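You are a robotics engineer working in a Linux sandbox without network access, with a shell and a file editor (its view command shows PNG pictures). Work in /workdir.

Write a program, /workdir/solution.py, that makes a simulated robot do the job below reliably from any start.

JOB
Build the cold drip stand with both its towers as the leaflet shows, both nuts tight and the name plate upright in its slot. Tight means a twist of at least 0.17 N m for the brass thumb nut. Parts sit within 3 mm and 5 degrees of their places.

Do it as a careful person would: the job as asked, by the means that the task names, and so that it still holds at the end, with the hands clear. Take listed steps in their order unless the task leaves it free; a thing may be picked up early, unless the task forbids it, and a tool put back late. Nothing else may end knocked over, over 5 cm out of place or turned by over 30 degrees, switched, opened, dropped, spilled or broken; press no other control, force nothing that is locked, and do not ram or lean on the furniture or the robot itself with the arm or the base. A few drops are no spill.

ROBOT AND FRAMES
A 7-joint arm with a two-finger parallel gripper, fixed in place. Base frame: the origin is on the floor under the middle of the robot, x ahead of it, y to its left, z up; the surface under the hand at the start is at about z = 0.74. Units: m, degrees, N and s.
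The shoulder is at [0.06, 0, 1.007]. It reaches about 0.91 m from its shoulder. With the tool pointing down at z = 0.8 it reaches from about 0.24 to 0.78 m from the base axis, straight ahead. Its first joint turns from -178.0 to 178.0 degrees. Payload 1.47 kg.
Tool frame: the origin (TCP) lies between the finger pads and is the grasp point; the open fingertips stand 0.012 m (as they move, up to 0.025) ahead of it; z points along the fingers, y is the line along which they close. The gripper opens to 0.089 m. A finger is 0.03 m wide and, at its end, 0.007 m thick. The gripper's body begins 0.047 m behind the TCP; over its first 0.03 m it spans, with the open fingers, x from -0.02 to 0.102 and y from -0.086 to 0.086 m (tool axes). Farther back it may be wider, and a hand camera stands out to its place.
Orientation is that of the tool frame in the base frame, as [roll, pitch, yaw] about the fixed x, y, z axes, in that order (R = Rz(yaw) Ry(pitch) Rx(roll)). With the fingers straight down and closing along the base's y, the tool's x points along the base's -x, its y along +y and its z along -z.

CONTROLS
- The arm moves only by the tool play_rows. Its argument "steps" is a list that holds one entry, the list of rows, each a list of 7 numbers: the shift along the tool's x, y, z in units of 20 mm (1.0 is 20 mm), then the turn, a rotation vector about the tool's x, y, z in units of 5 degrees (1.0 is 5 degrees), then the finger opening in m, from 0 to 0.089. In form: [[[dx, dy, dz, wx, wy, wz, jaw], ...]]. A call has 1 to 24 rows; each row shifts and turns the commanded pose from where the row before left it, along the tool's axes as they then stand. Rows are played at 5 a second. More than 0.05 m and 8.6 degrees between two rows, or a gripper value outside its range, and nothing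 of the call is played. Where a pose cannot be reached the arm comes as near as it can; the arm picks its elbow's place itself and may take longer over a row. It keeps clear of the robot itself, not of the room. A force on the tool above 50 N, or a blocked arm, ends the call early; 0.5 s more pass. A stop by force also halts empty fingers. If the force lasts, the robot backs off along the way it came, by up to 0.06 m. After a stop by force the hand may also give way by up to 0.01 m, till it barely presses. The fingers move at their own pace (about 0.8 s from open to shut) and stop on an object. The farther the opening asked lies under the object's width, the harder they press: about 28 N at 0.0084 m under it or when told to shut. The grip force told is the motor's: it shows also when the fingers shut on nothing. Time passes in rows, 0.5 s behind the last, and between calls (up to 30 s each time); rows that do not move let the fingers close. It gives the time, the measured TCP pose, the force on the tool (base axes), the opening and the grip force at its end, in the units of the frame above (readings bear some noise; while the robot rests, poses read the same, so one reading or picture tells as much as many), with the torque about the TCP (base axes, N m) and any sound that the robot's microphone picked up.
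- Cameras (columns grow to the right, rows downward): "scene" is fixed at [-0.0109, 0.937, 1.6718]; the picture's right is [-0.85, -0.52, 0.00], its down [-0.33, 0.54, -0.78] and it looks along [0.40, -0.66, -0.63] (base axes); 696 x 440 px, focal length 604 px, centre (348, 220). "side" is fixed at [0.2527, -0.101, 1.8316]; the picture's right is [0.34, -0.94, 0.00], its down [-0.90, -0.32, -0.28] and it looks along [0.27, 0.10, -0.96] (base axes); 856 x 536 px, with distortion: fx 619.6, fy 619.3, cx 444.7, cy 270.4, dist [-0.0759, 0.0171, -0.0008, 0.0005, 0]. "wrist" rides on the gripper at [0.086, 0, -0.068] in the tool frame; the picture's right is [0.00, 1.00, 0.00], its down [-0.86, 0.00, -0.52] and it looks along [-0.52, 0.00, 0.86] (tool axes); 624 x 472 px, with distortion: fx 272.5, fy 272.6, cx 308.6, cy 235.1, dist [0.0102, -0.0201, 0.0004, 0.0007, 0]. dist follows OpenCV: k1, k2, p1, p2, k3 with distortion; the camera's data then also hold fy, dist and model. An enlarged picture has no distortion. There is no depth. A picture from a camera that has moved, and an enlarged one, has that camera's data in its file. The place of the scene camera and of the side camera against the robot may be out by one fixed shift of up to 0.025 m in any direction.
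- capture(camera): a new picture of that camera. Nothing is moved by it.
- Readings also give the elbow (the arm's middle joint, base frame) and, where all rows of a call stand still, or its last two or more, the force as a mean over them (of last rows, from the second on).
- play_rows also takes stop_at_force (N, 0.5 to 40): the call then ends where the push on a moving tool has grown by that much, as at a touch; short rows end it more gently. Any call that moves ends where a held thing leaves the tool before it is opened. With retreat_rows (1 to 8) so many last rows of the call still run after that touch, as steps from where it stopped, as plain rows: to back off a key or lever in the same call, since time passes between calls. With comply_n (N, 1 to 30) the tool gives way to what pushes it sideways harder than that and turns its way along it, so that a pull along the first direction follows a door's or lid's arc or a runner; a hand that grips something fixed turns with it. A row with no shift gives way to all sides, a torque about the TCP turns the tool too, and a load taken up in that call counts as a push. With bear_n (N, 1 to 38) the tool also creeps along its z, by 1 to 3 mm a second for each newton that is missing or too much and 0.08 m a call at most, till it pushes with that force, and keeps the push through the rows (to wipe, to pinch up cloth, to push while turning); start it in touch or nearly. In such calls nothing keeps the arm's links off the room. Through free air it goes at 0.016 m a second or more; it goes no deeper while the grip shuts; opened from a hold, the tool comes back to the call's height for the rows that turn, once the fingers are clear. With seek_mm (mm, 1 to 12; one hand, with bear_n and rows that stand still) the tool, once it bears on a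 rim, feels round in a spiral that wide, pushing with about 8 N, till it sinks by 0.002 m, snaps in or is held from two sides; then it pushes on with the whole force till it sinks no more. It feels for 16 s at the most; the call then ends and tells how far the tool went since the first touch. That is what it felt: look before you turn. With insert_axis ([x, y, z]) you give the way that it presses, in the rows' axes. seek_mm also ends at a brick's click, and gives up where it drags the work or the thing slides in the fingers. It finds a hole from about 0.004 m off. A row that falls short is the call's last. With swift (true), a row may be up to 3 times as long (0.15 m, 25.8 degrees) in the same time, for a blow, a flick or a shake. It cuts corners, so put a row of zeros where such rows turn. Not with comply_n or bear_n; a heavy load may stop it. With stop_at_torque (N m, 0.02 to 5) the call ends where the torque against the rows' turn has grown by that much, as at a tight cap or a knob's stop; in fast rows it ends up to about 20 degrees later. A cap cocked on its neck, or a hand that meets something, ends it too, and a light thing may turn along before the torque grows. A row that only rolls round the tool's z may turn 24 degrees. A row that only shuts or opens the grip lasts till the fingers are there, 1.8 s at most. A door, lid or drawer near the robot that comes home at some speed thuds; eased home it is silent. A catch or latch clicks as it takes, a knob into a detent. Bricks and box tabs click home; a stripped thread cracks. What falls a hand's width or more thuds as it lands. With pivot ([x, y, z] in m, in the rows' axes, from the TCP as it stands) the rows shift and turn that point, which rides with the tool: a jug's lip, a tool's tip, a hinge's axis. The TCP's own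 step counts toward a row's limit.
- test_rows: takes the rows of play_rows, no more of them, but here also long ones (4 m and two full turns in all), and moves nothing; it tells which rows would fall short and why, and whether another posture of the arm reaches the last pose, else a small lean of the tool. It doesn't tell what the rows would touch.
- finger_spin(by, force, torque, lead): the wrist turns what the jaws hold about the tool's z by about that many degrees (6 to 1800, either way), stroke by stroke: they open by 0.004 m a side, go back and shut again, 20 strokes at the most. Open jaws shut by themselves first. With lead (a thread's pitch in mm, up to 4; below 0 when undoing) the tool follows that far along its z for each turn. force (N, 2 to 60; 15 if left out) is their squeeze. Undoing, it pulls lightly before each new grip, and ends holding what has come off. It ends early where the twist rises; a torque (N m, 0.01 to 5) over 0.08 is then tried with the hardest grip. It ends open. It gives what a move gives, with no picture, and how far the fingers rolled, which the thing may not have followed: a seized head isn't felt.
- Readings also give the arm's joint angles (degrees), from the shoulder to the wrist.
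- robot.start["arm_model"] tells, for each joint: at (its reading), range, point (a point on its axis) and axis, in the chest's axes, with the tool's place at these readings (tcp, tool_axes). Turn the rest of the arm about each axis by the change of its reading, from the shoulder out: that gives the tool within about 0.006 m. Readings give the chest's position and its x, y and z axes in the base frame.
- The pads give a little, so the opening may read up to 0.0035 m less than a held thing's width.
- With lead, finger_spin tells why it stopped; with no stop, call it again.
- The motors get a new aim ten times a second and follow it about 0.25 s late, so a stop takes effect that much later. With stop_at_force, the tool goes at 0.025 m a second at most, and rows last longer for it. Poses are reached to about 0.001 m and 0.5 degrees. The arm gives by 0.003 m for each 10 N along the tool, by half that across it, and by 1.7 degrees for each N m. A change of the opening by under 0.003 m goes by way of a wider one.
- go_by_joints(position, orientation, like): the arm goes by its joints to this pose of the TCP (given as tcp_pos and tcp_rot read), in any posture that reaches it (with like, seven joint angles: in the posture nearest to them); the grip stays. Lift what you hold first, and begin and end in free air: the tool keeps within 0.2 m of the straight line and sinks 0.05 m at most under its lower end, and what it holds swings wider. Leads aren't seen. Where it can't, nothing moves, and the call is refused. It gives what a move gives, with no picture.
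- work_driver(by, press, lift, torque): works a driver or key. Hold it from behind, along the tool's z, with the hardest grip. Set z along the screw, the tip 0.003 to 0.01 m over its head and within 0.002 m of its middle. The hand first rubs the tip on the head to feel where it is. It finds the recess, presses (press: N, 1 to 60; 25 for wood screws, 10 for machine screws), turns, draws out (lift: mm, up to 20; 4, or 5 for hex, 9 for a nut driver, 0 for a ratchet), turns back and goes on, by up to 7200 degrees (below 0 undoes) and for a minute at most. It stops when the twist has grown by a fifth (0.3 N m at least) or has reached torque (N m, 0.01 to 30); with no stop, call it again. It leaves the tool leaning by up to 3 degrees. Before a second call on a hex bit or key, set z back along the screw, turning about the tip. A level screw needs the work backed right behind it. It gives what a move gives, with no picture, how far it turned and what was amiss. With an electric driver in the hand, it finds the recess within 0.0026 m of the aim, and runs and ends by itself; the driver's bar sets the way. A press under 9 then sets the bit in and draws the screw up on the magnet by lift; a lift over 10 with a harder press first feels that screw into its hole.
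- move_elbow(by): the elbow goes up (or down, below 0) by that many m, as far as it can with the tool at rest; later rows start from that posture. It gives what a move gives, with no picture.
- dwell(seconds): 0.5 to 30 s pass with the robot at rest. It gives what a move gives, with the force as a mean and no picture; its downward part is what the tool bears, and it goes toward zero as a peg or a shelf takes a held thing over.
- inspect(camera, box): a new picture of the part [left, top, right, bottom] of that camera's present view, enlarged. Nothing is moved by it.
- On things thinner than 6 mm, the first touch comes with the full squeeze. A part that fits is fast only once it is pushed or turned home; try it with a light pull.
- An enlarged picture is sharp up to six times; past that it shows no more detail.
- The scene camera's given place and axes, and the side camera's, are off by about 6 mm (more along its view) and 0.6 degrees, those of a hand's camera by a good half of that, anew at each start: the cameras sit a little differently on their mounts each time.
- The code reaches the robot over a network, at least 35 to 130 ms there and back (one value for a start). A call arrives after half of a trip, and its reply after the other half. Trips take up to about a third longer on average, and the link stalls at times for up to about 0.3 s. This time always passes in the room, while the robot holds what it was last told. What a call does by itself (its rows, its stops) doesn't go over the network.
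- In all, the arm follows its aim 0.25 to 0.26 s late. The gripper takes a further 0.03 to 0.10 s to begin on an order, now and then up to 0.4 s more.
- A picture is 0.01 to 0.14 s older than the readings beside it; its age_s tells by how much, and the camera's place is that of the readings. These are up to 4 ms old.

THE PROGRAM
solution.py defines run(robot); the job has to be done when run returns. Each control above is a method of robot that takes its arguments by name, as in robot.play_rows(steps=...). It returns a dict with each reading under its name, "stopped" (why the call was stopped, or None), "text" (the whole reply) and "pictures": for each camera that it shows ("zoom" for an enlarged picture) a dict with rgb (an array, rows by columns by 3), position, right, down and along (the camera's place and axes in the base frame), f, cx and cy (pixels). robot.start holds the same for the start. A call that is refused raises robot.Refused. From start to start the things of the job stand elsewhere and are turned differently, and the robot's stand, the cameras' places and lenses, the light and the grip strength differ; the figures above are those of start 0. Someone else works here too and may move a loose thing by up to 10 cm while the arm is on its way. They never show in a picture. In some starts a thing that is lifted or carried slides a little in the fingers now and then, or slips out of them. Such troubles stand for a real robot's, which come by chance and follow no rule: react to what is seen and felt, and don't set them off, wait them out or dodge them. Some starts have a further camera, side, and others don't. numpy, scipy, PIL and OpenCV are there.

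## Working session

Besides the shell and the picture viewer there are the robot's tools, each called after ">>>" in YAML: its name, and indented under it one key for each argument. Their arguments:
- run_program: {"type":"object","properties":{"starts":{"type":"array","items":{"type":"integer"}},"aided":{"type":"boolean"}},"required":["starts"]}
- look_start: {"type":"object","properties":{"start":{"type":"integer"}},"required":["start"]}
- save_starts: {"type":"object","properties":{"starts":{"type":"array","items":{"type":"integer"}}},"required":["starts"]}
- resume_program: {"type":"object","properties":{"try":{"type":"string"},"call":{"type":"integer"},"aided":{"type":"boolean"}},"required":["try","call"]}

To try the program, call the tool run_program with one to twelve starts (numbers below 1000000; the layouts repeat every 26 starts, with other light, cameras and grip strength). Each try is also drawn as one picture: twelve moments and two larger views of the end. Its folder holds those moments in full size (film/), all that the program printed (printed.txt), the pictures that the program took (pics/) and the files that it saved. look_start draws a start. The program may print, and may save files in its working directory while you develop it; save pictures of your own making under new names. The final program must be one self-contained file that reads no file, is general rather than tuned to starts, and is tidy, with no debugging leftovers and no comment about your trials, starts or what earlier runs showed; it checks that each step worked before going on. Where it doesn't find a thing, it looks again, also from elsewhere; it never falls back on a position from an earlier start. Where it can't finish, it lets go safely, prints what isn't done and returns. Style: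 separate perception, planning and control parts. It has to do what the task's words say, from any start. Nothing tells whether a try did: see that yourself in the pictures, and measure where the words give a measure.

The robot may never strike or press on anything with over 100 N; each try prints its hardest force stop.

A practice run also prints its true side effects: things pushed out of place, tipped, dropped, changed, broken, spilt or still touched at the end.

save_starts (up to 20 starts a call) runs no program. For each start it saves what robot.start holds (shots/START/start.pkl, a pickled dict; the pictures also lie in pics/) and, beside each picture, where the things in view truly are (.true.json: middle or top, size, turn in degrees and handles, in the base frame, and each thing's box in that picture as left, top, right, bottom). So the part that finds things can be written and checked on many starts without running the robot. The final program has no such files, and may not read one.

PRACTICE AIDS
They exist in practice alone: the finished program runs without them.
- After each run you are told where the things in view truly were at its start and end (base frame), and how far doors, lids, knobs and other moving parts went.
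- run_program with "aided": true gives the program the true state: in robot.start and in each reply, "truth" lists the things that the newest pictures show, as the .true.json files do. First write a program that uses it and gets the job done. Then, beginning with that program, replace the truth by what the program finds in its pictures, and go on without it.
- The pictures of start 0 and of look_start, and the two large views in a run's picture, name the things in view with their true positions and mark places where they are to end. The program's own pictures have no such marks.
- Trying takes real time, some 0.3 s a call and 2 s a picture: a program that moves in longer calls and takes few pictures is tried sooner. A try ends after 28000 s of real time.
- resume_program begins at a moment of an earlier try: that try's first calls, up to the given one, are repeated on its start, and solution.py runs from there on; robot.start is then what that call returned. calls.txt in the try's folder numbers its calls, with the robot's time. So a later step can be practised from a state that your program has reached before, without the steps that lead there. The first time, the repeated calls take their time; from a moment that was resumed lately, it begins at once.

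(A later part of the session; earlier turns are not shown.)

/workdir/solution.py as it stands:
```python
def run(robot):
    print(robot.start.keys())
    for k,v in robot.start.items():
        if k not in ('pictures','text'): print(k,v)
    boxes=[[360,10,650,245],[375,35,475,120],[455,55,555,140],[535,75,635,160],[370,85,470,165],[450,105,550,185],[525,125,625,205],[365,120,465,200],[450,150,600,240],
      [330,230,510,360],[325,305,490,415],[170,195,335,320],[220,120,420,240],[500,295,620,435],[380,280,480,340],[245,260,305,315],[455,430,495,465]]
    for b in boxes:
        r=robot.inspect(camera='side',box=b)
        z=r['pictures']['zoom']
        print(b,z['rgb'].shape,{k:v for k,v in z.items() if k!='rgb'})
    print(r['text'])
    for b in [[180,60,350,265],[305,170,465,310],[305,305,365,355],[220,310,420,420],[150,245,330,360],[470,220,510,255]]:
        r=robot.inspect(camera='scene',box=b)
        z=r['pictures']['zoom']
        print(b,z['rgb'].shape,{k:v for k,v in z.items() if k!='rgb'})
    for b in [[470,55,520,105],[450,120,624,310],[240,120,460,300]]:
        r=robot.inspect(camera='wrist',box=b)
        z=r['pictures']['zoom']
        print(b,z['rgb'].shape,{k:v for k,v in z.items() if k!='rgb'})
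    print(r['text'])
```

View /workdir/pics/a.png

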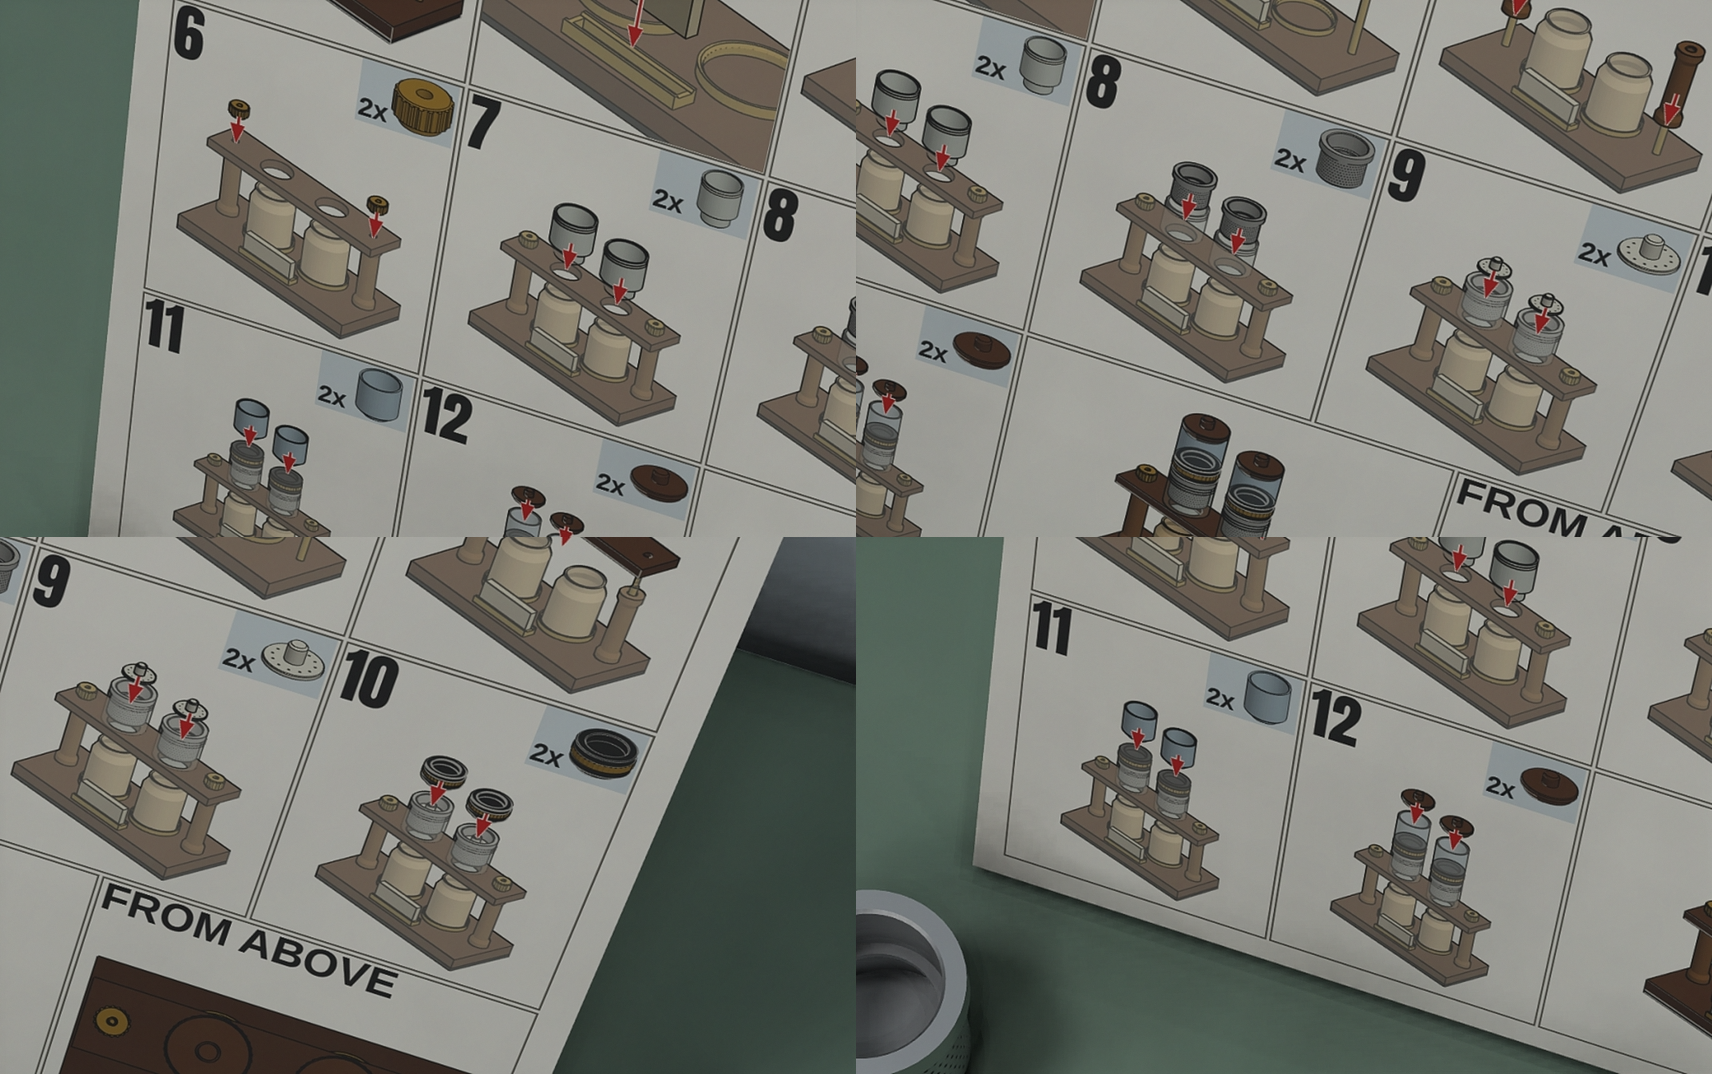

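View /workdir/pics/b.png

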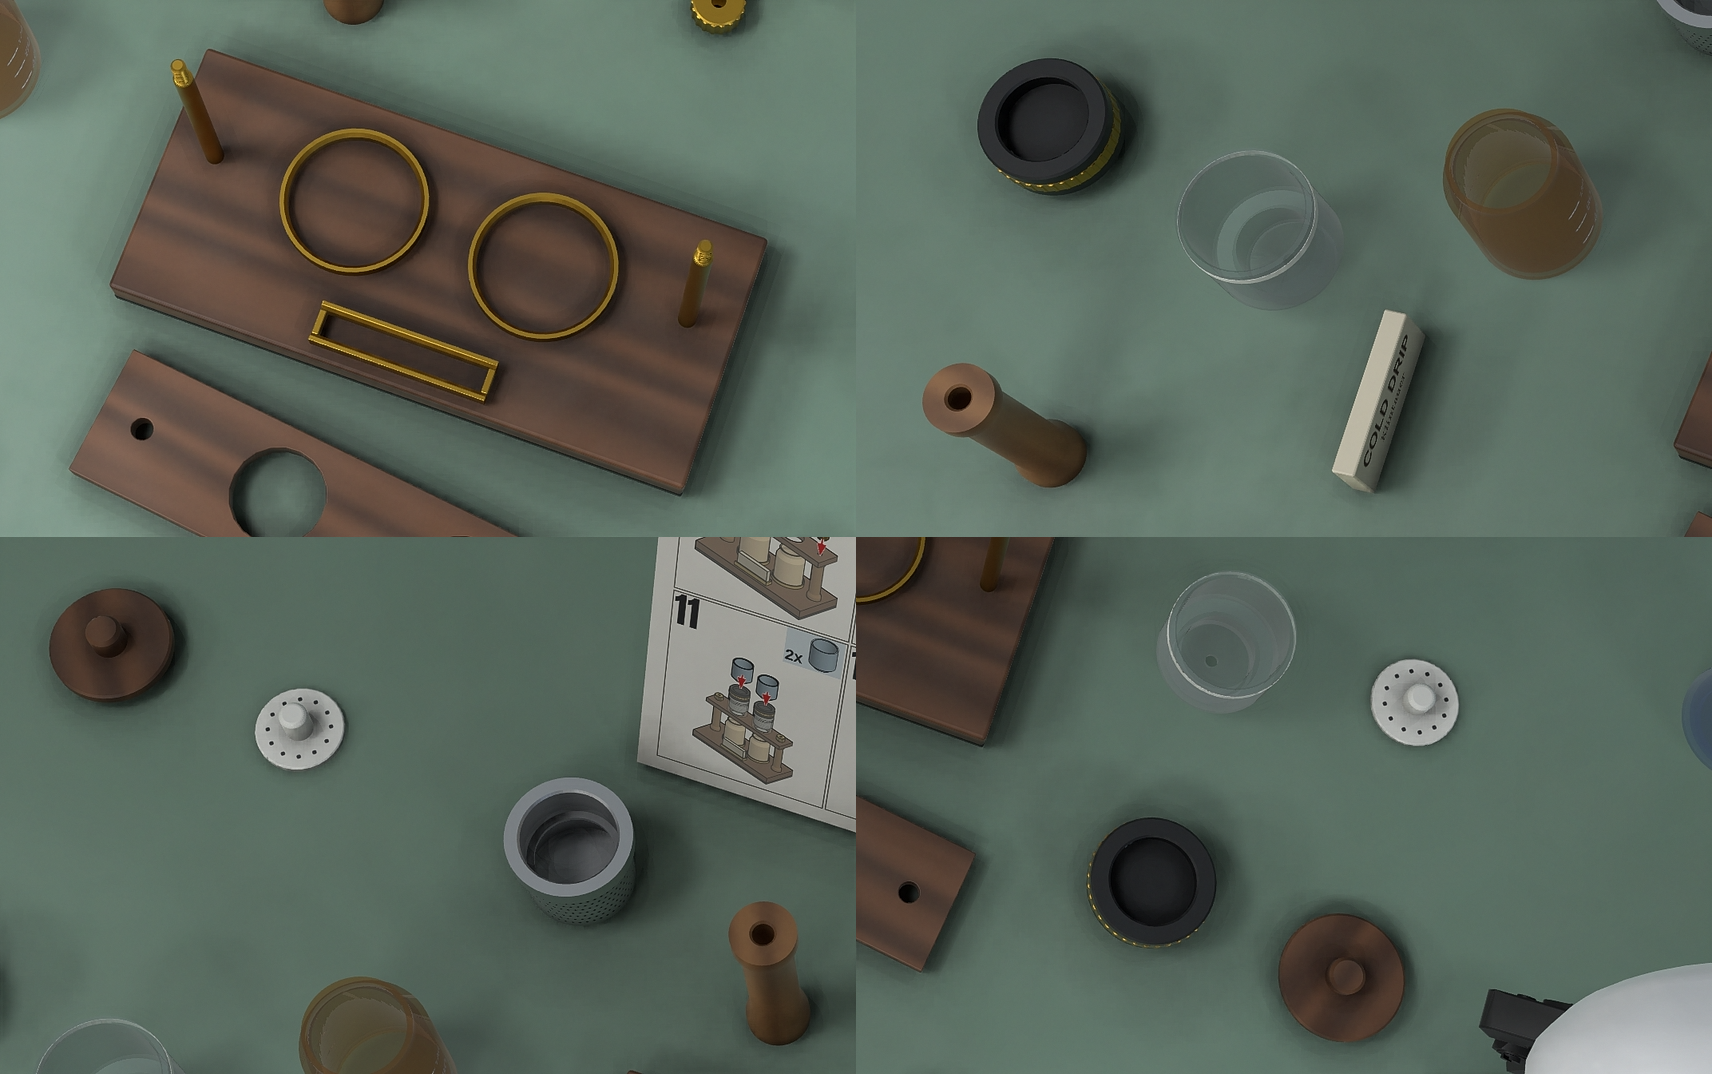

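View /workdir/pics/c.png

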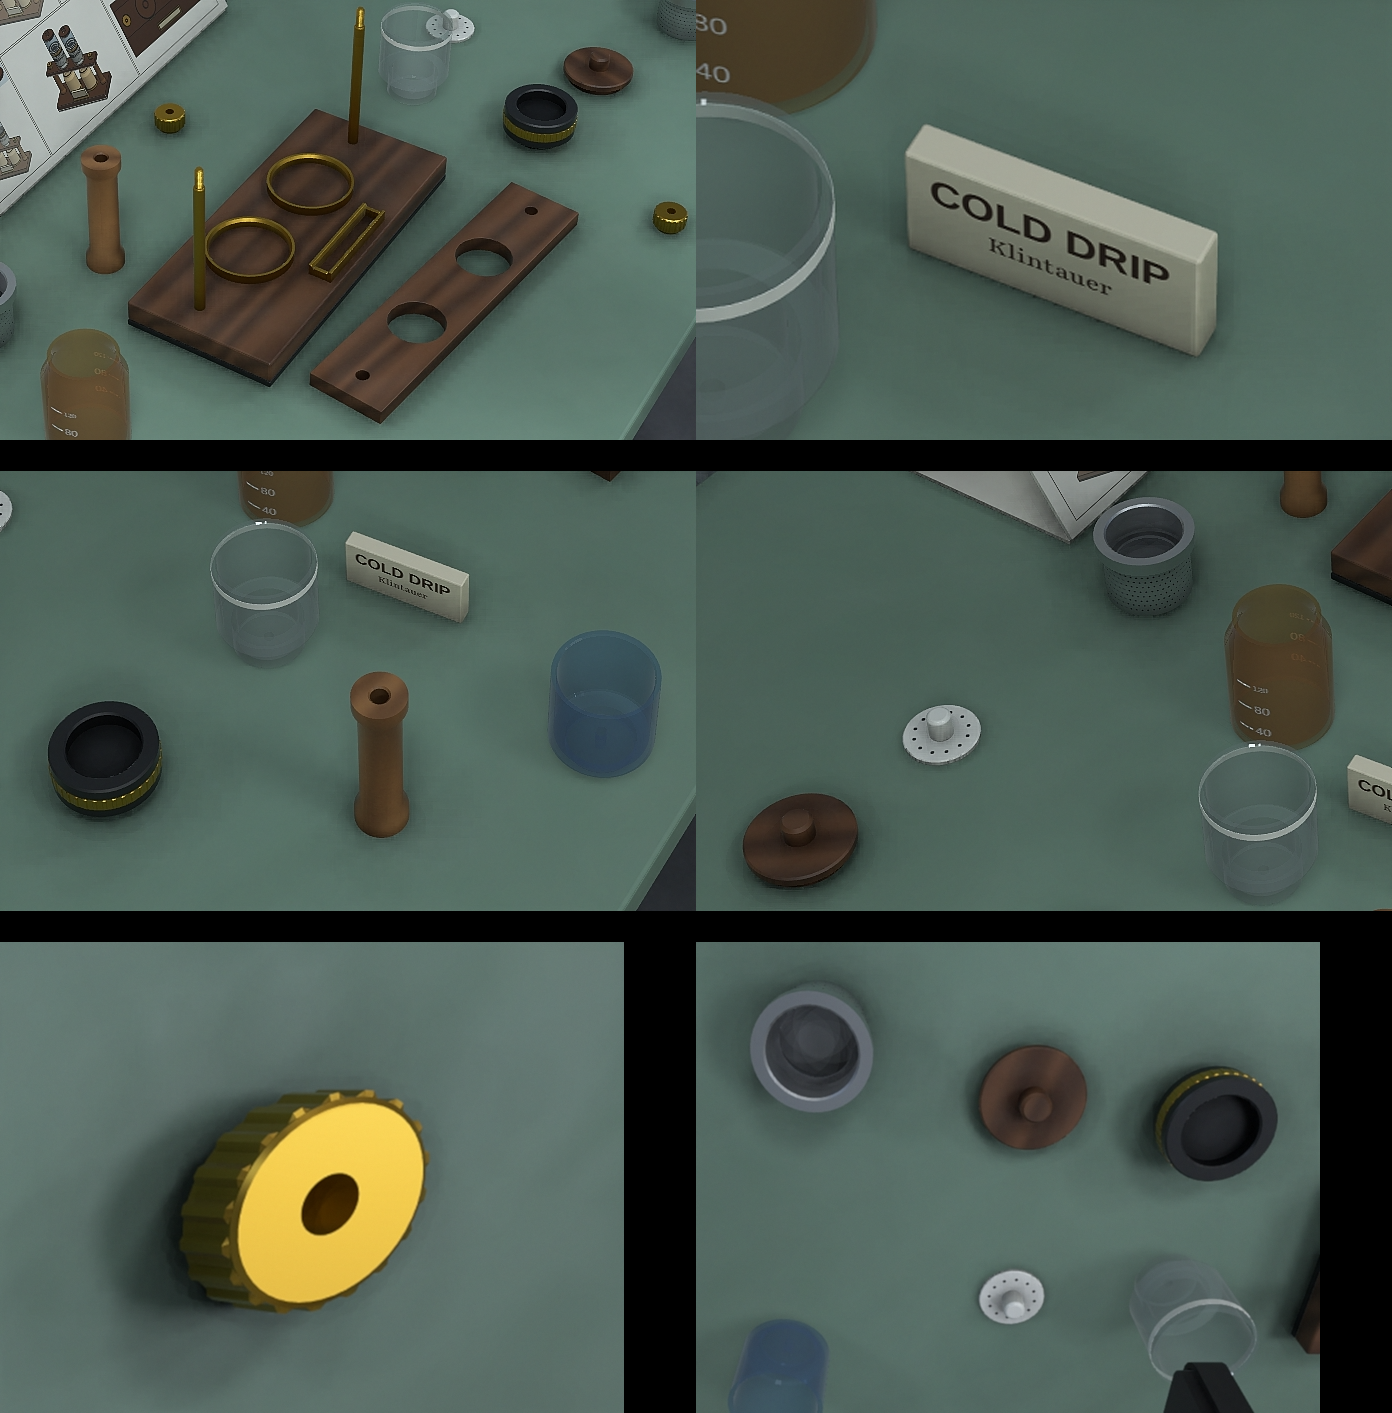

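View /workdir/pics/m_side_0.png

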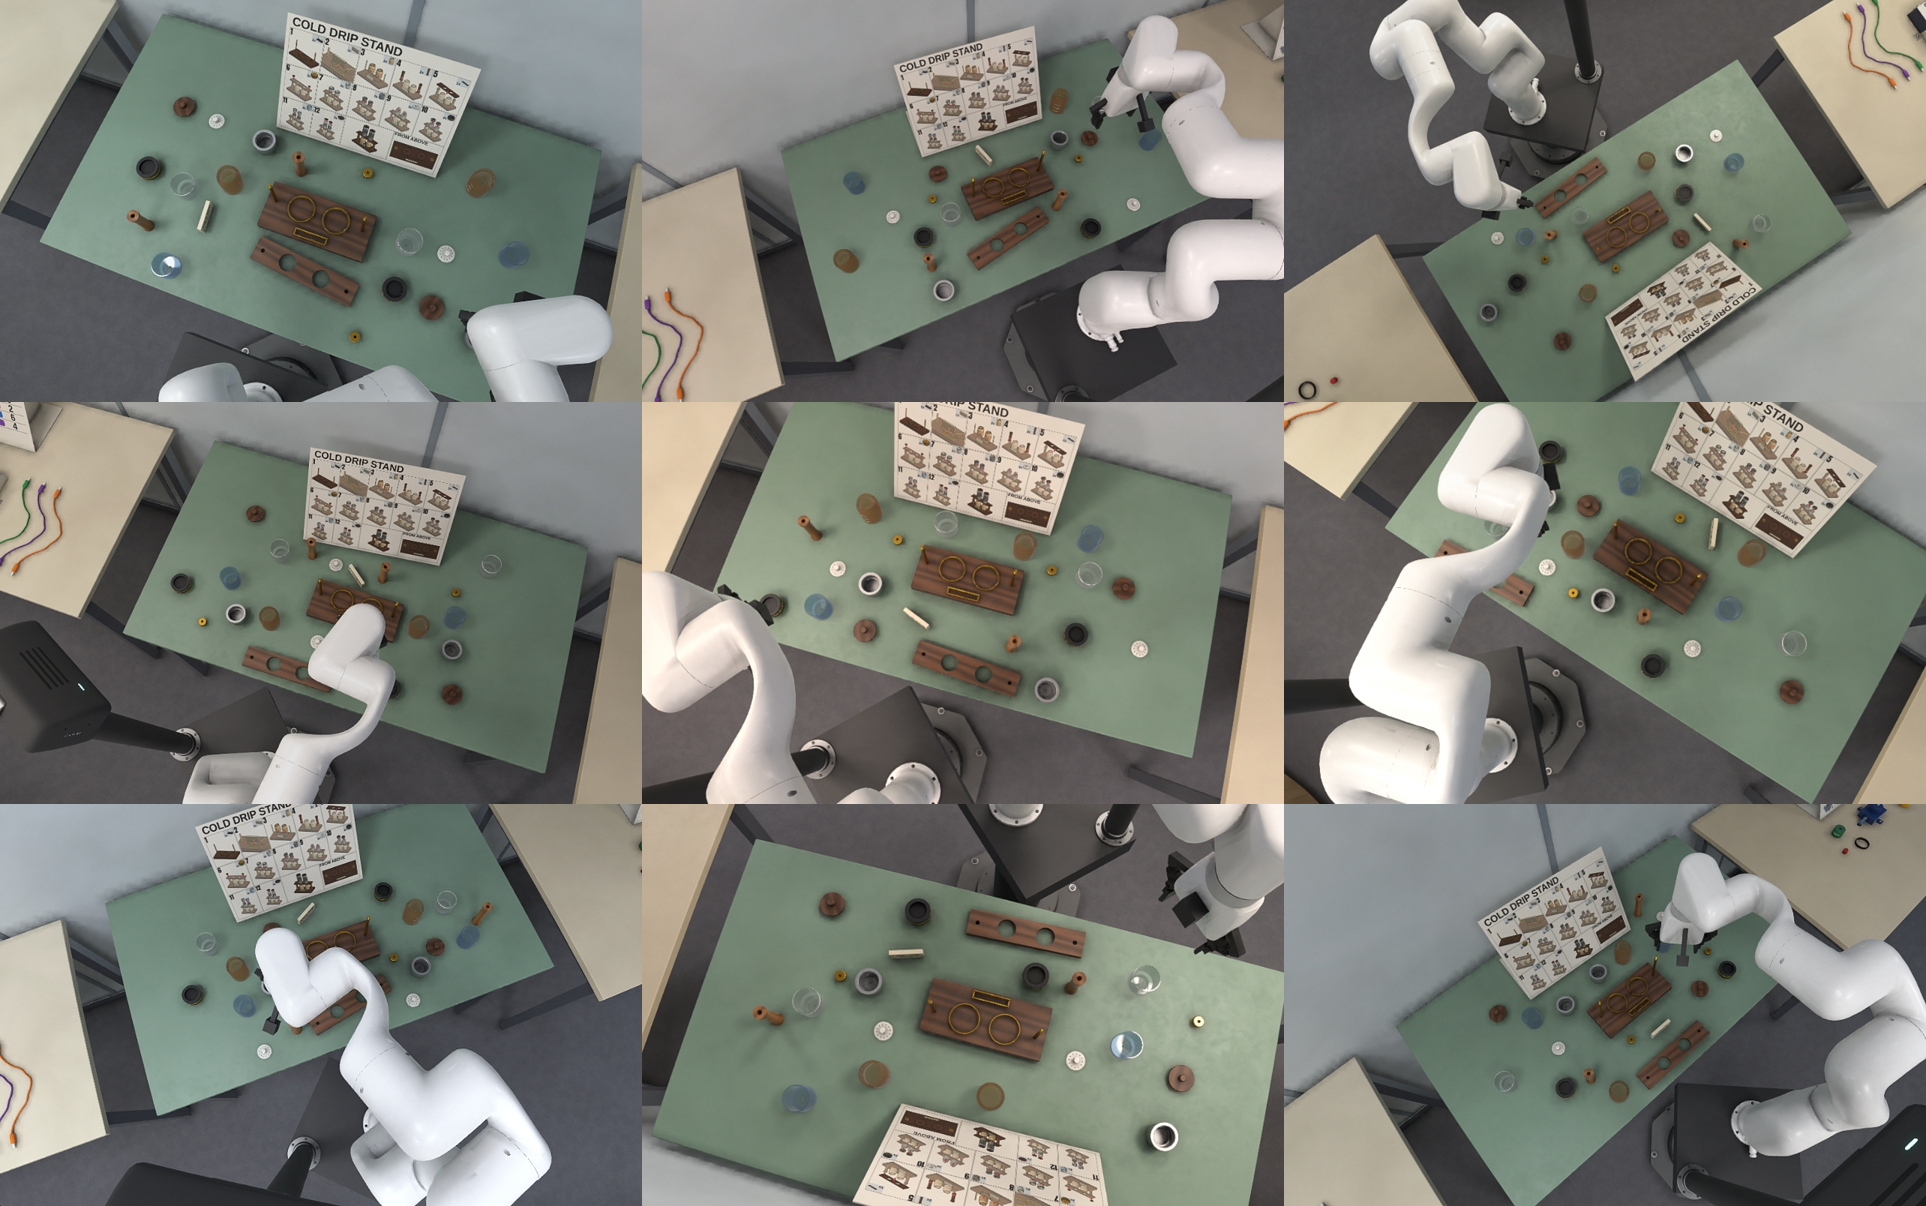

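View /workdir/pics/m_scene_1.png

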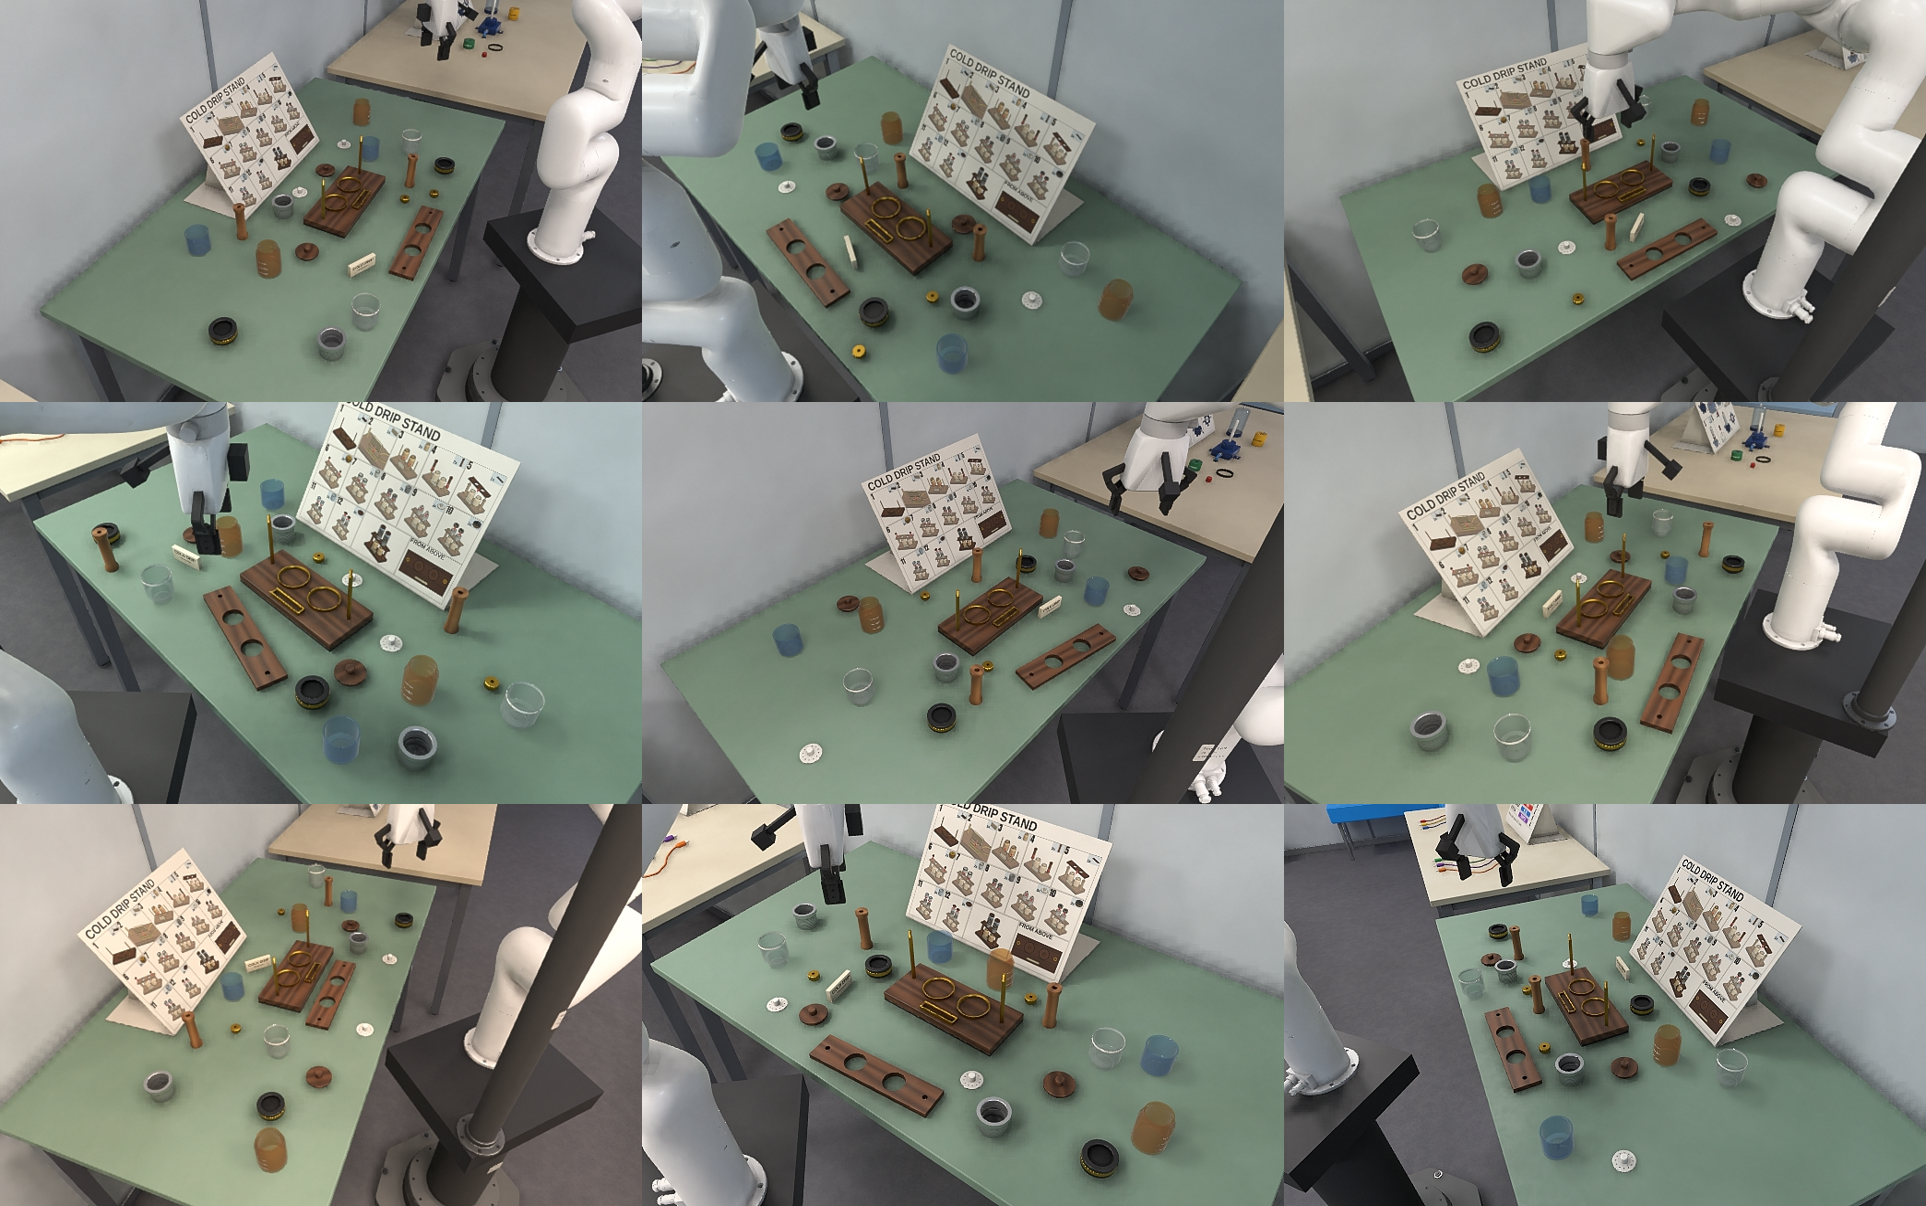

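```bash
cd /workdir; python3 - <<'EOF'
import json,pickle,numpy as np,collections
for s in range(26):
    d=pickle.load(open(f'shots/{s}/start.pkl','rb'))
    T=json.load(open(f'shots/{s}/pics/000_side.true.json'))['things']
    P=np.array([t['centre'] for t in T]); r=np.hypot(P[:,0]-0.06,P[:,1])
    D=np.linalg.norm(P[:,None,:2]-P[None,:,:2],axis=2)+np.eye(len(P))
    names=collections.Counter(t['name'] for t in T)
    print(s,len(T),'z',set(t['foot_top_z'][0] for t in T),'x',P[:,0].min(),P[:,0].max(),'y',P[:,1].min(),P[:,1].max(),'r %.3f %.3f'%(r.min(),r.max()),'dmin %.3f'%D.min(), d['chest position'], d['chest axes'][0], list(d['pictures']))
S=collections.Counter()
for s in range(26):
    for c in ('side','scene','wrist'):
        for t in json.load(open(f'shots/{s}/pics/000_{c}.true.json'))['things']:
            S[(t['name'],tuple(t['size']),t['tilt'])]+=1
print(S)
EOF
```

```text
0 16 z {0.74} x 0.286 0.72 y -0.436 0.459 r 0.380 0.765 dmin 0.095 [-0.0, 0.0002, 1.0069] [1.0, 0.0004, 0.0] ['scene', 'wrist', 'side']
1 16 z {0.74} x 0.287 0.718 y -0.42 0.584 r 0.249 0.805 dmin 0.083 [0.0, 0.0002, 1.0069] [1.0, 0.0004, 0.0] ['scene', 'wrist', 'side']
2 16 z {0.74} x 0.019 0.783 y 0.005 0.824 r 0.406 0.852 dmin 0.084 [0.0, 0.0, 1.0071] [1.0, 0.0, 0.0] ['scene', 'wrist', 'side']
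3 16 z {0.74} x 0.062 0.894 y -0.037 0.721 r 0.391 0.866 dmin 0.077 [-0.0, 0.0001, 1.0068] [1.0, 0.0, 0.0] ['scene', 'wrist', 'side']
4 16 z {0.74} x -0.042 0.742 y 0.014 0.673 r 0.381 0.736 dmin 0.098 [-0.0, -0.0, 1.0071] [1.0, 0.0, 0.0] ['scene', 'wrist', 'side']
5 16 z {0.74} x 0.179 0.797 y -0.033 0.678 r 0.423 0.771 dmin 0.082 [0.0, 0.0001, 1.007] [1.0, 0.0, 0.0] ['scene', 'wrist', 'side']
6 16 z {0.74} x 0.1 0.733 y -0.027 0.676 r 0.358 0.720 dmin 0.083 [0.0, 0.0, 1.0072] [1.0, 0.0, 0.0] ['scene', 'wrist', 'side']
7 16 z {0.74} x 0.054 0.791 y 0.012 0.794 r 0.351 0.815 dmin 0.081 [0.0001, 0.0001, 1.007] [1.0, 0.0, 0.0] ['scene', 'wrist', 'side']
8 16 z {0.74} x 0.12 0.751 y 0.059 0.783 r 0.391 0.831 dmin 0.076 [-0.0001, 0.0001, 1.0067] [1.0, 0.0, 0.0] ['scene', 'wrist', 'side']
9 16 z {0.74} x 0.164 0.868 y -0.687 0.123 r 0.377 0.844 dmin 0.095 [0.0002, -0.0, 1.007] [1.0, -0.0002, 0.0] ['scene', 'wrist', 'side']
10 16 z {0.74} x 0.282 0.655 y -0.345 0.563 r 0.223 0.699 dmin 0.091 [0.0, 0.0001, 1.007] [1.0, 0.0, 0.0] ['scene', 'wrist', 'side']
11 16 z {0.74} x 0.262 0.782 y -0.351 0.549 r 0.224 0.776 dmin 0.103 [0.0, 0.0001, 1.0068] [1.0, 0.0004, 0.0] ['scene', 'wrist', 'side']
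12 16 z {0.74} x -0.098 0.694 y 0.106 0.761 r 0.371 0.786 dmin 0.081 [0.0, -0.0, 1.007] [1.0, 0.0, 0.0] ['scene', 'wrist', 'side']
13 16 z {0.74} x 0.081 0.821 y -0.073 0.797 r 0.408 0.846 dmin 0.088 [-0.0002, 0.0, 1.0072] [1.0, 0.0, 0.0] ['scene', 'wrist', 'side']
14 16 z {0.74} x 0.243 0.643 y -0.284 0.581 r 0.242 0.758 dmin 0.084 [-0.0, 0.0001, 1.0071] [1.0, 0.0004, 0.0] ['scene', 'wrist', 'side']
15 16 z {0.74} x 0.025 0.92 y -0.094 0.705 r 0.292 0.861 dmin 0.074 [0.0, -0.0, 1.0069] [1.0, 0.0, 0.0] ['scene', 'wrist', 'side']
16 16 z {0.74} x 0.093 0.789 y -0.036 0.678 r 0.378 0.741 dmin 0.089 [0.0001, 0.0001, 1.007] [1.0, 0.0, 0.0] ['scene', 'wrist', 'side']
17 16 z {0.74} x 0.067 0.896 y -0.775 -0.035 r 0.355 0.870 dmin 0.076 [0.0, -0.0, 1.0071] [1.0, -0.0002, 0.0] ['scene', 'wrist', 'side']
18 16 z {0.74} x 0.314 0.651 y -0.683 0.132 r 0.256 0.862 dmin 0.085 [0.0001, -0.0, 1.007] [1.0, 0.0004, 0.0] ['scene', 'wrist', 'side']
19 16 z {0.74} x 0.075 0.848 y 0.016 0.777 r 0.482 0.802 dmin 0.078 [0.0001, 0.0, 1.007] [1.0, 0.0, 0.0] ['scene', 'wrist', 'side']
20 16 z {0.74} x 0.041 0.834 y -0.005 0.72 r 0.331 0.826 dmin 0.088 [-0.0001, 0.0001, 1.0069] [1.0, 0.0, 0.0] ['scene', 'wrist', 'side']
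21 16 z {0.74} x -0.026 0.744 y -0.011 0.802 r 0.369 0.810 dmin 0.081 [0.0, -0.0001, 1.007] [1.0, 0.0, 0.0] ['scene', 'wrist', 'side']
22 16 z {0.74} x 0.285 0.765 y -0.301 0.668 r 0.268 0.867 dmin 0.092 [0.0001, -0.0, 1.0069] [1.0, 0.0004, 0.0] ['scene', 'wrist', 'side']
23 16 z {0.74} x -0.002 0.769 y -0.021 0.736 r 0.294 0.745 dmin 0.080 [-0.0002, 0.0001, 1.0069] [1.0, 0.0, 0.0] ['scene', 'wrist', 'side']
24 16 z {0.74} x 0.283 0.698 y -0.565 0.324 r 0.293 0.730 dmin 0.069 [-0.0002, 0.0, 1.0069] [1.0, 0.0, 0.0] ['scene', 'wrist', 'side']
25 16 z {0.74} x 0.317 0.675 y -0.291 0.549 r 0.295 0.708 dmin 0.073 [-0.0, 0.0, 1.0072] [1.0, 0.0004, 0.0] ['scene', 'wrist', 'side']
Counter({('amber carafe', (0.056, 0.056, 0.075), 0): 156, ('wooden column', (0.028, 0.028, 0.096), 0): 156, ('clear brew glass', (0.056, 0.056, 0.068), 0): 156, ('steel filter basket', (0.056, 0.056, 0.044), 0): 156, ('white spreader disc', (0.041, 0.041, 0.017), 0): 156, ('black drip valve', (0.056, 0.056, 0.029), 0): 156, ('blue water tank', (0.056, 0.056, 0.058), 0): 156, ('wooden tank lid', (0.056, 0.056, 0.024), 0): 156})
```

```bash
cd /workdir; python3 - <<'EOF'
import json,pickle,numpy as np,collections
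for s in range(26):
    d=pickle.load(open(f'shots/{s}/start.pkl','rb'))
    T=json.load(open(f'shots/{s}/pics/000_side.true.json'))['things']
    o=[]
    for t in T:
        p=t['centre']; r=np.hypot(p[0]-0.06,p[1])
        if r>0.70 or r<0.3: o.append('%s(%.2f,%.2f) %.3f'%(t['name'].split()[-1],p[0],p[1],r))
    print(s,d['arm_model']['point'][0],o)
EOF
```

```text
0 [0.06, 0.0, 0.0] ['disc(0.67,0.36) 0.707', 'lid(0.68,0.45) 0.765', 'carafe(0.72,-0.32) 0.733']
1 [0.06, 0.0, 0.0] ['carafe(0.47,0.58) 0.714', 'tank(0.69,0.49) 0.805', 'valve(0.29,-0.10) 0.249']
2 [0.06, 0.0, 0.0] ['column(0.35,0.77) 0.826', 'glass(0.28,0.82) 0.852', 'tank(0.10,0.70) 0.704', 'lid(0.78,0.29) 0.778']
3 [0.06, 0.0, 0.0] ['lid(0.35,0.72) 0.778', 'glass(0.89,0.23) 0.866']
4 [0.06, 0.0, 0.0] ['tank(0.73,0.31) 0.736', 'lid(0.74,0.16) 0.701']
5 [0.06, 0.0, 0.0] ['valve(0.34,0.68) 0.733', 'tank(0.52,0.55) 0.716', 'carafe(0.77,0.31) 0.771', 'glass(0.80,0.08) 0.741', 'lid(0.78,-0.03) 0.722']
6 [0.06, 0.0, 0.0] ['glass(0.31,0.68) 0.720']
7 [0.06, 0.0, 0.0] ['basket(0.19,0.79) 0.805', 'lid(0.09,0.72) 0.720', 'column(0.77,0.18) 0.729', 'tank(0.79,0.36) 0.815']
8 [0.06, 0.0, 0.0] ['glass(0.12,0.71) 0.711', 'tank(0.32,0.66) 0.714', 'lid(0.34,0.78) 0.831', 'column(0.75,0.36) 0.780', 'disc(0.75,0.28) 0.739']
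9 [0.06, 0.0, 0.0] ['column(0.76,-0.26) 0.749', 'valve(0.85,0.02) 0.795', 'tank(0.87,-0.24) 0.844', 'carafe(0.29,-0.69) 0.725']
10 [0.06, 0.0, 0.0] ['valve(0.28,-0.03) 0.223']
11 [0.06, 0.0, 0.0] ['glass(0.61,0.55) 0.776', 'glass(0.78,-0.22) 0.754', 'disc(0.26,-0.10) 0.224']
12 [0.06, 0.0, 0.0] ['tank(0.26,0.76) 0.786']
13 [0.06, 0.0, 0.0] ['carafe(0.42,0.62) 0.721', 'tank(0.34,0.80) 0.846', 'lid(0.49,0.69) 0.819', 'carafe(0.82,0.14) 0.774']
14 [0.06, 0.0, 0.0] ['basket(0.55,0.58) 0.758', 'basket(0.30,0.03) 0.242', 'valve(0.24,-0.19) 0.263']
15 [0.06, 0.0, 0.0] ['basket(0.26,0.70) 0.733', 'disc(0.23,0.23) 0.292', 'column(0.79,0.06) 0.729', 'glass(0.92,0.04) 0.861']
16 [0.06, 0.0, 0.0] ['tank(0.79,0.14) 0.741']
17 [0.06, 0.0, 0.0] ['carafe(0.79,-0.39) 0.828', 'tank(0.90,-0.24) 0.870', 'carafe(0.34,-0.64) 0.704', 'glass(0.32,-0.78) 0.819']
18 [0.06, 0.0, 0.0] ['glass(0.31,0.03) 0.256', 'column(0.32,-0.68) 0.724', 'glass(0.59,-0.68) 0.862', 'basket(0.53,-0.56) 0.733', 'tank(0.62,-0.52) 0.766', 'lid(0.49,-0.68) 0.805']
19 [0.06, 0.0, 0.0] ['carafe(0.26,0.78) 0.802', 'valve(0.40,0.62) 0.704', 'basket(0.80,0.23) 0.777', 'lid(0.85,0.06) 0.790']
20 [0.06, 0.0, 0.0] ['glass(0.38,0.70) 0.773', 'tank(0.23,0.72) 0.739', 'glass(0.77,0.05) 0.708', 'lid(0.83,0.29) 0.826']
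21 [0.06, 0.0, 0.0] ['disc(0.17,0.80) 0.810']
22 [0.06, 0.0, 0.0] ['valve(0.61,0.67) 0.867', 'lid(0.36,0.66) 0.727', 'glass(0.77,-0.09) 0.710', 'basket(0.31,-0.09) 0.268']
23 [0.06, 0.0, 0.0] ['carafe(0.09,0.74) 0.737', 'valve(0.28,0.19) 0.294', 'glass(0.77,0.23) 0.745']
24 [0.06, 0.0, 0.0] ['carafe(0.70,0.32) 0.716', 'valve(0.32,0.14) 0.293', 'carafe(0.50,-0.56) 0.716', 'glass(0.67,-0.40) 0.730']
25 [0.06, 0.0, 0.0] ['disc(0.51,0.55) 0.707', 'valve(0.66,0.37) 0.708', 'carafe(0.32,-0.15) 0.299', 'valve(0.35,-0.06) 0.295']
```

>>> look_start:
  start: 17

```text
t: 0.0
tcp_pos: [0.4021, -0.2292, 1.0636]
tcp_rot: [180.0, 0.0, 180.0]
ft_force: [0.5, 0.0, 0.1]
moment: [-0.02, -0.02, 0.0]
gripper_width: 0.0888
grip_force: 0.0
joint angles: [-40.9, -13.2, 6.3, 114.8, 1.5, 78.3, 144.9]
elbow: [0.0492, 0.0158, 1.3029]
chest position: [0.0, -0.0, 1.0071]
chest axes: [[1.0, -0.0002, 0.0], [0.0002, 1.0, 0.0], [0.0, 0.0, 1.0]]
pictures: runs/004_start17/pics/000_scene.png, runs/004_start17/pics/000_wrist.png, runs/004_start17/pics/000_side.png
```

View /workdir/runs/004_start17/pics/000_side.png

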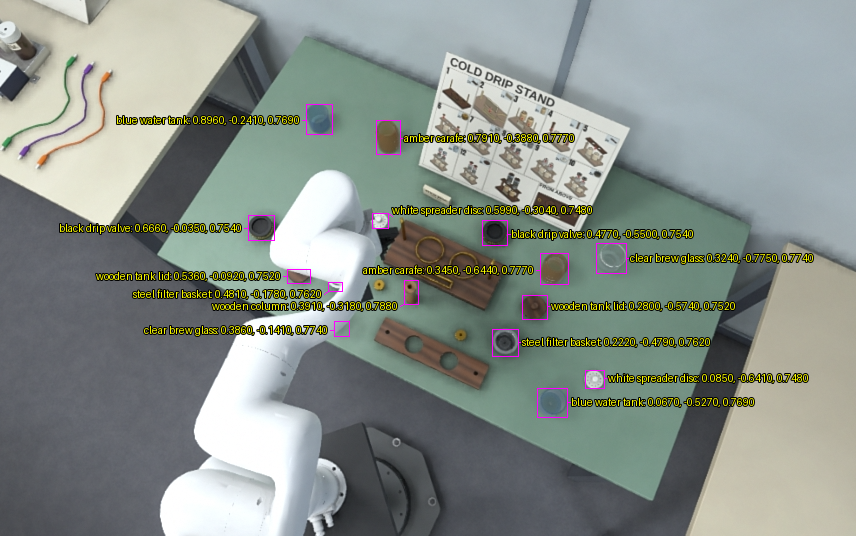

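```bash
mkdir -p /workdir/dev; cd /workdir; cat > dev/base0.py <<'EOF'
import time, pickle, numpy as np
from scipy.spatial.transform import Rotation as Rot
def pose_of(r): return np.array(r['tcp_pos'],float), Rot.from_euler('xyz',r['tcp_rot'],degrees=True).as_matrix()
def down(yaw,tilt=0.):
    """tool x azimuth yaw; tilt>0 swings the fingers toward +x side"""
    return (Rot.from_euler('z',yaw,degrees=True)*Rot.from_euler('y',-tilt,degrees=True)*Rot.from_euler('x',180,degrees=True)).as_matrix()
class Arm:
    def __init__(s,robot):
        s.robot=robot; s.last=robot.start; s.jaw=0.089
    def rows(s,p1,R1,step=0.045,turn=8.,p0=None,R0=None):
        if p0 is None: p0,R0=pose_of(s.last)
        w=Rot.from_matrix(R0.T@R1).as_rotvec()
        n=int(max(1,np.ceil(np.linalg.norm(p1-p0)/step),np.ceil(np.degrees(np.linalg.norm(w))/turn)))
        out=[];R=R0
        for i in range(n):
            out.append(list(R.T@(p1-p0)/n/0.02)+list(np.degrees(w)/n/5)+[s.jaw])
            R=R@Rot.from_rotvec(w/n).as_matrix()
        return [[float(v) for v in r] for r in out]
    def play(s,rows,**k):
        for i in range(0,len(rows),24):
            t=time.time(); s.last=s.robot.play_rows(steps=[rows[i:i+24]],**k); s.dt=time.time()-t
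            if s.last['stopped']: break
        return s.last
    def move(s,p,R,step=0.045,turn=8.,**k):
        p=np.array(p,float)
        r=s.play(s.rows(p,R,step,turn),**k)
        q,Q=pose_of(r)
        print('move',np.round(p,4),'err',np.round((q-p)*1000,1),'rot',np.round(np.degrees(Rot.from_matrix(Q@R.T).as_rotvec()),2),'J',r['joint angles'],'F',r['ft_force'],'t',r['t'],'real %.1f'%s.dt,list(r.get('pictures',{})),r['stopped'])
        return r
    def grip(s,w,n=1):
        s.jaw=w; r=s.play([[0,0,0,0,0,0,w]]*n); print('grip',w,r['gripper_width'],r['grip_force'],r['ft_force'],r['tcp_pos'],r['t'],r['stopped']); return r
EOF
cat dev/base0.py > solution.py; cat >> solution.py <<'EOF'
def run(robot):
    a=Arm(robot); shots=[]
    def shot(box=None):
        t=time.time()
        r=robot.capture(camera='wrist') if box is None else robot.inspect(camera='wrist',box=box)
        p=r['pictures']['wrist' if box is None else 'zoom']
        shots.append(dict(p,tcp_pos=a.last['tcp_pos'],tcp_rot=a.last['tcp_rot']))
        print('shot',len(shots)-1,time.time()-t,list(r.keys()))
    r=a.move([0.40,-0.2,1.05],down(100)); print(r['text'])
    r=a.move([0.40,-0.2,1.05],down(100)); 
    r=a.play([[0,0,0,0,0,0,0.089]]); print(r['tcp_pos'],r['tcp_rot'])
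    r=a.play([[0,0,0,0,0,0,0.089]]); print(r['tcp_pos'],r['tcp_rot'])
    print(robot.test_rows(steps=[[[0,0,-30,0,0,0,0.089]]]))
    c=np.array([0.48,0.02,0.76])
    for yaw in (90,0,-90):
        R=down(yaw)
        a.move(c+[0,0,0.17]+R[:,0]*0.05,R)
        a.move(c+[0,0,0.17]+R[:,0]*0.05,R)
        shot(); shot([160,60,464,290])
    a.move([0.45,0.02,1.1],down(0)); shot()
    t=time.time(); r=robot.go_by_joints(position=[0.45,0.25,1.05],orientation=[180,0,30]); print(time.time()-t,r['text']); a.last=r
    shot()
    pickle.dump(shots,open('shots.pkl','wb'))
EOF
```

```text
(no output)
```

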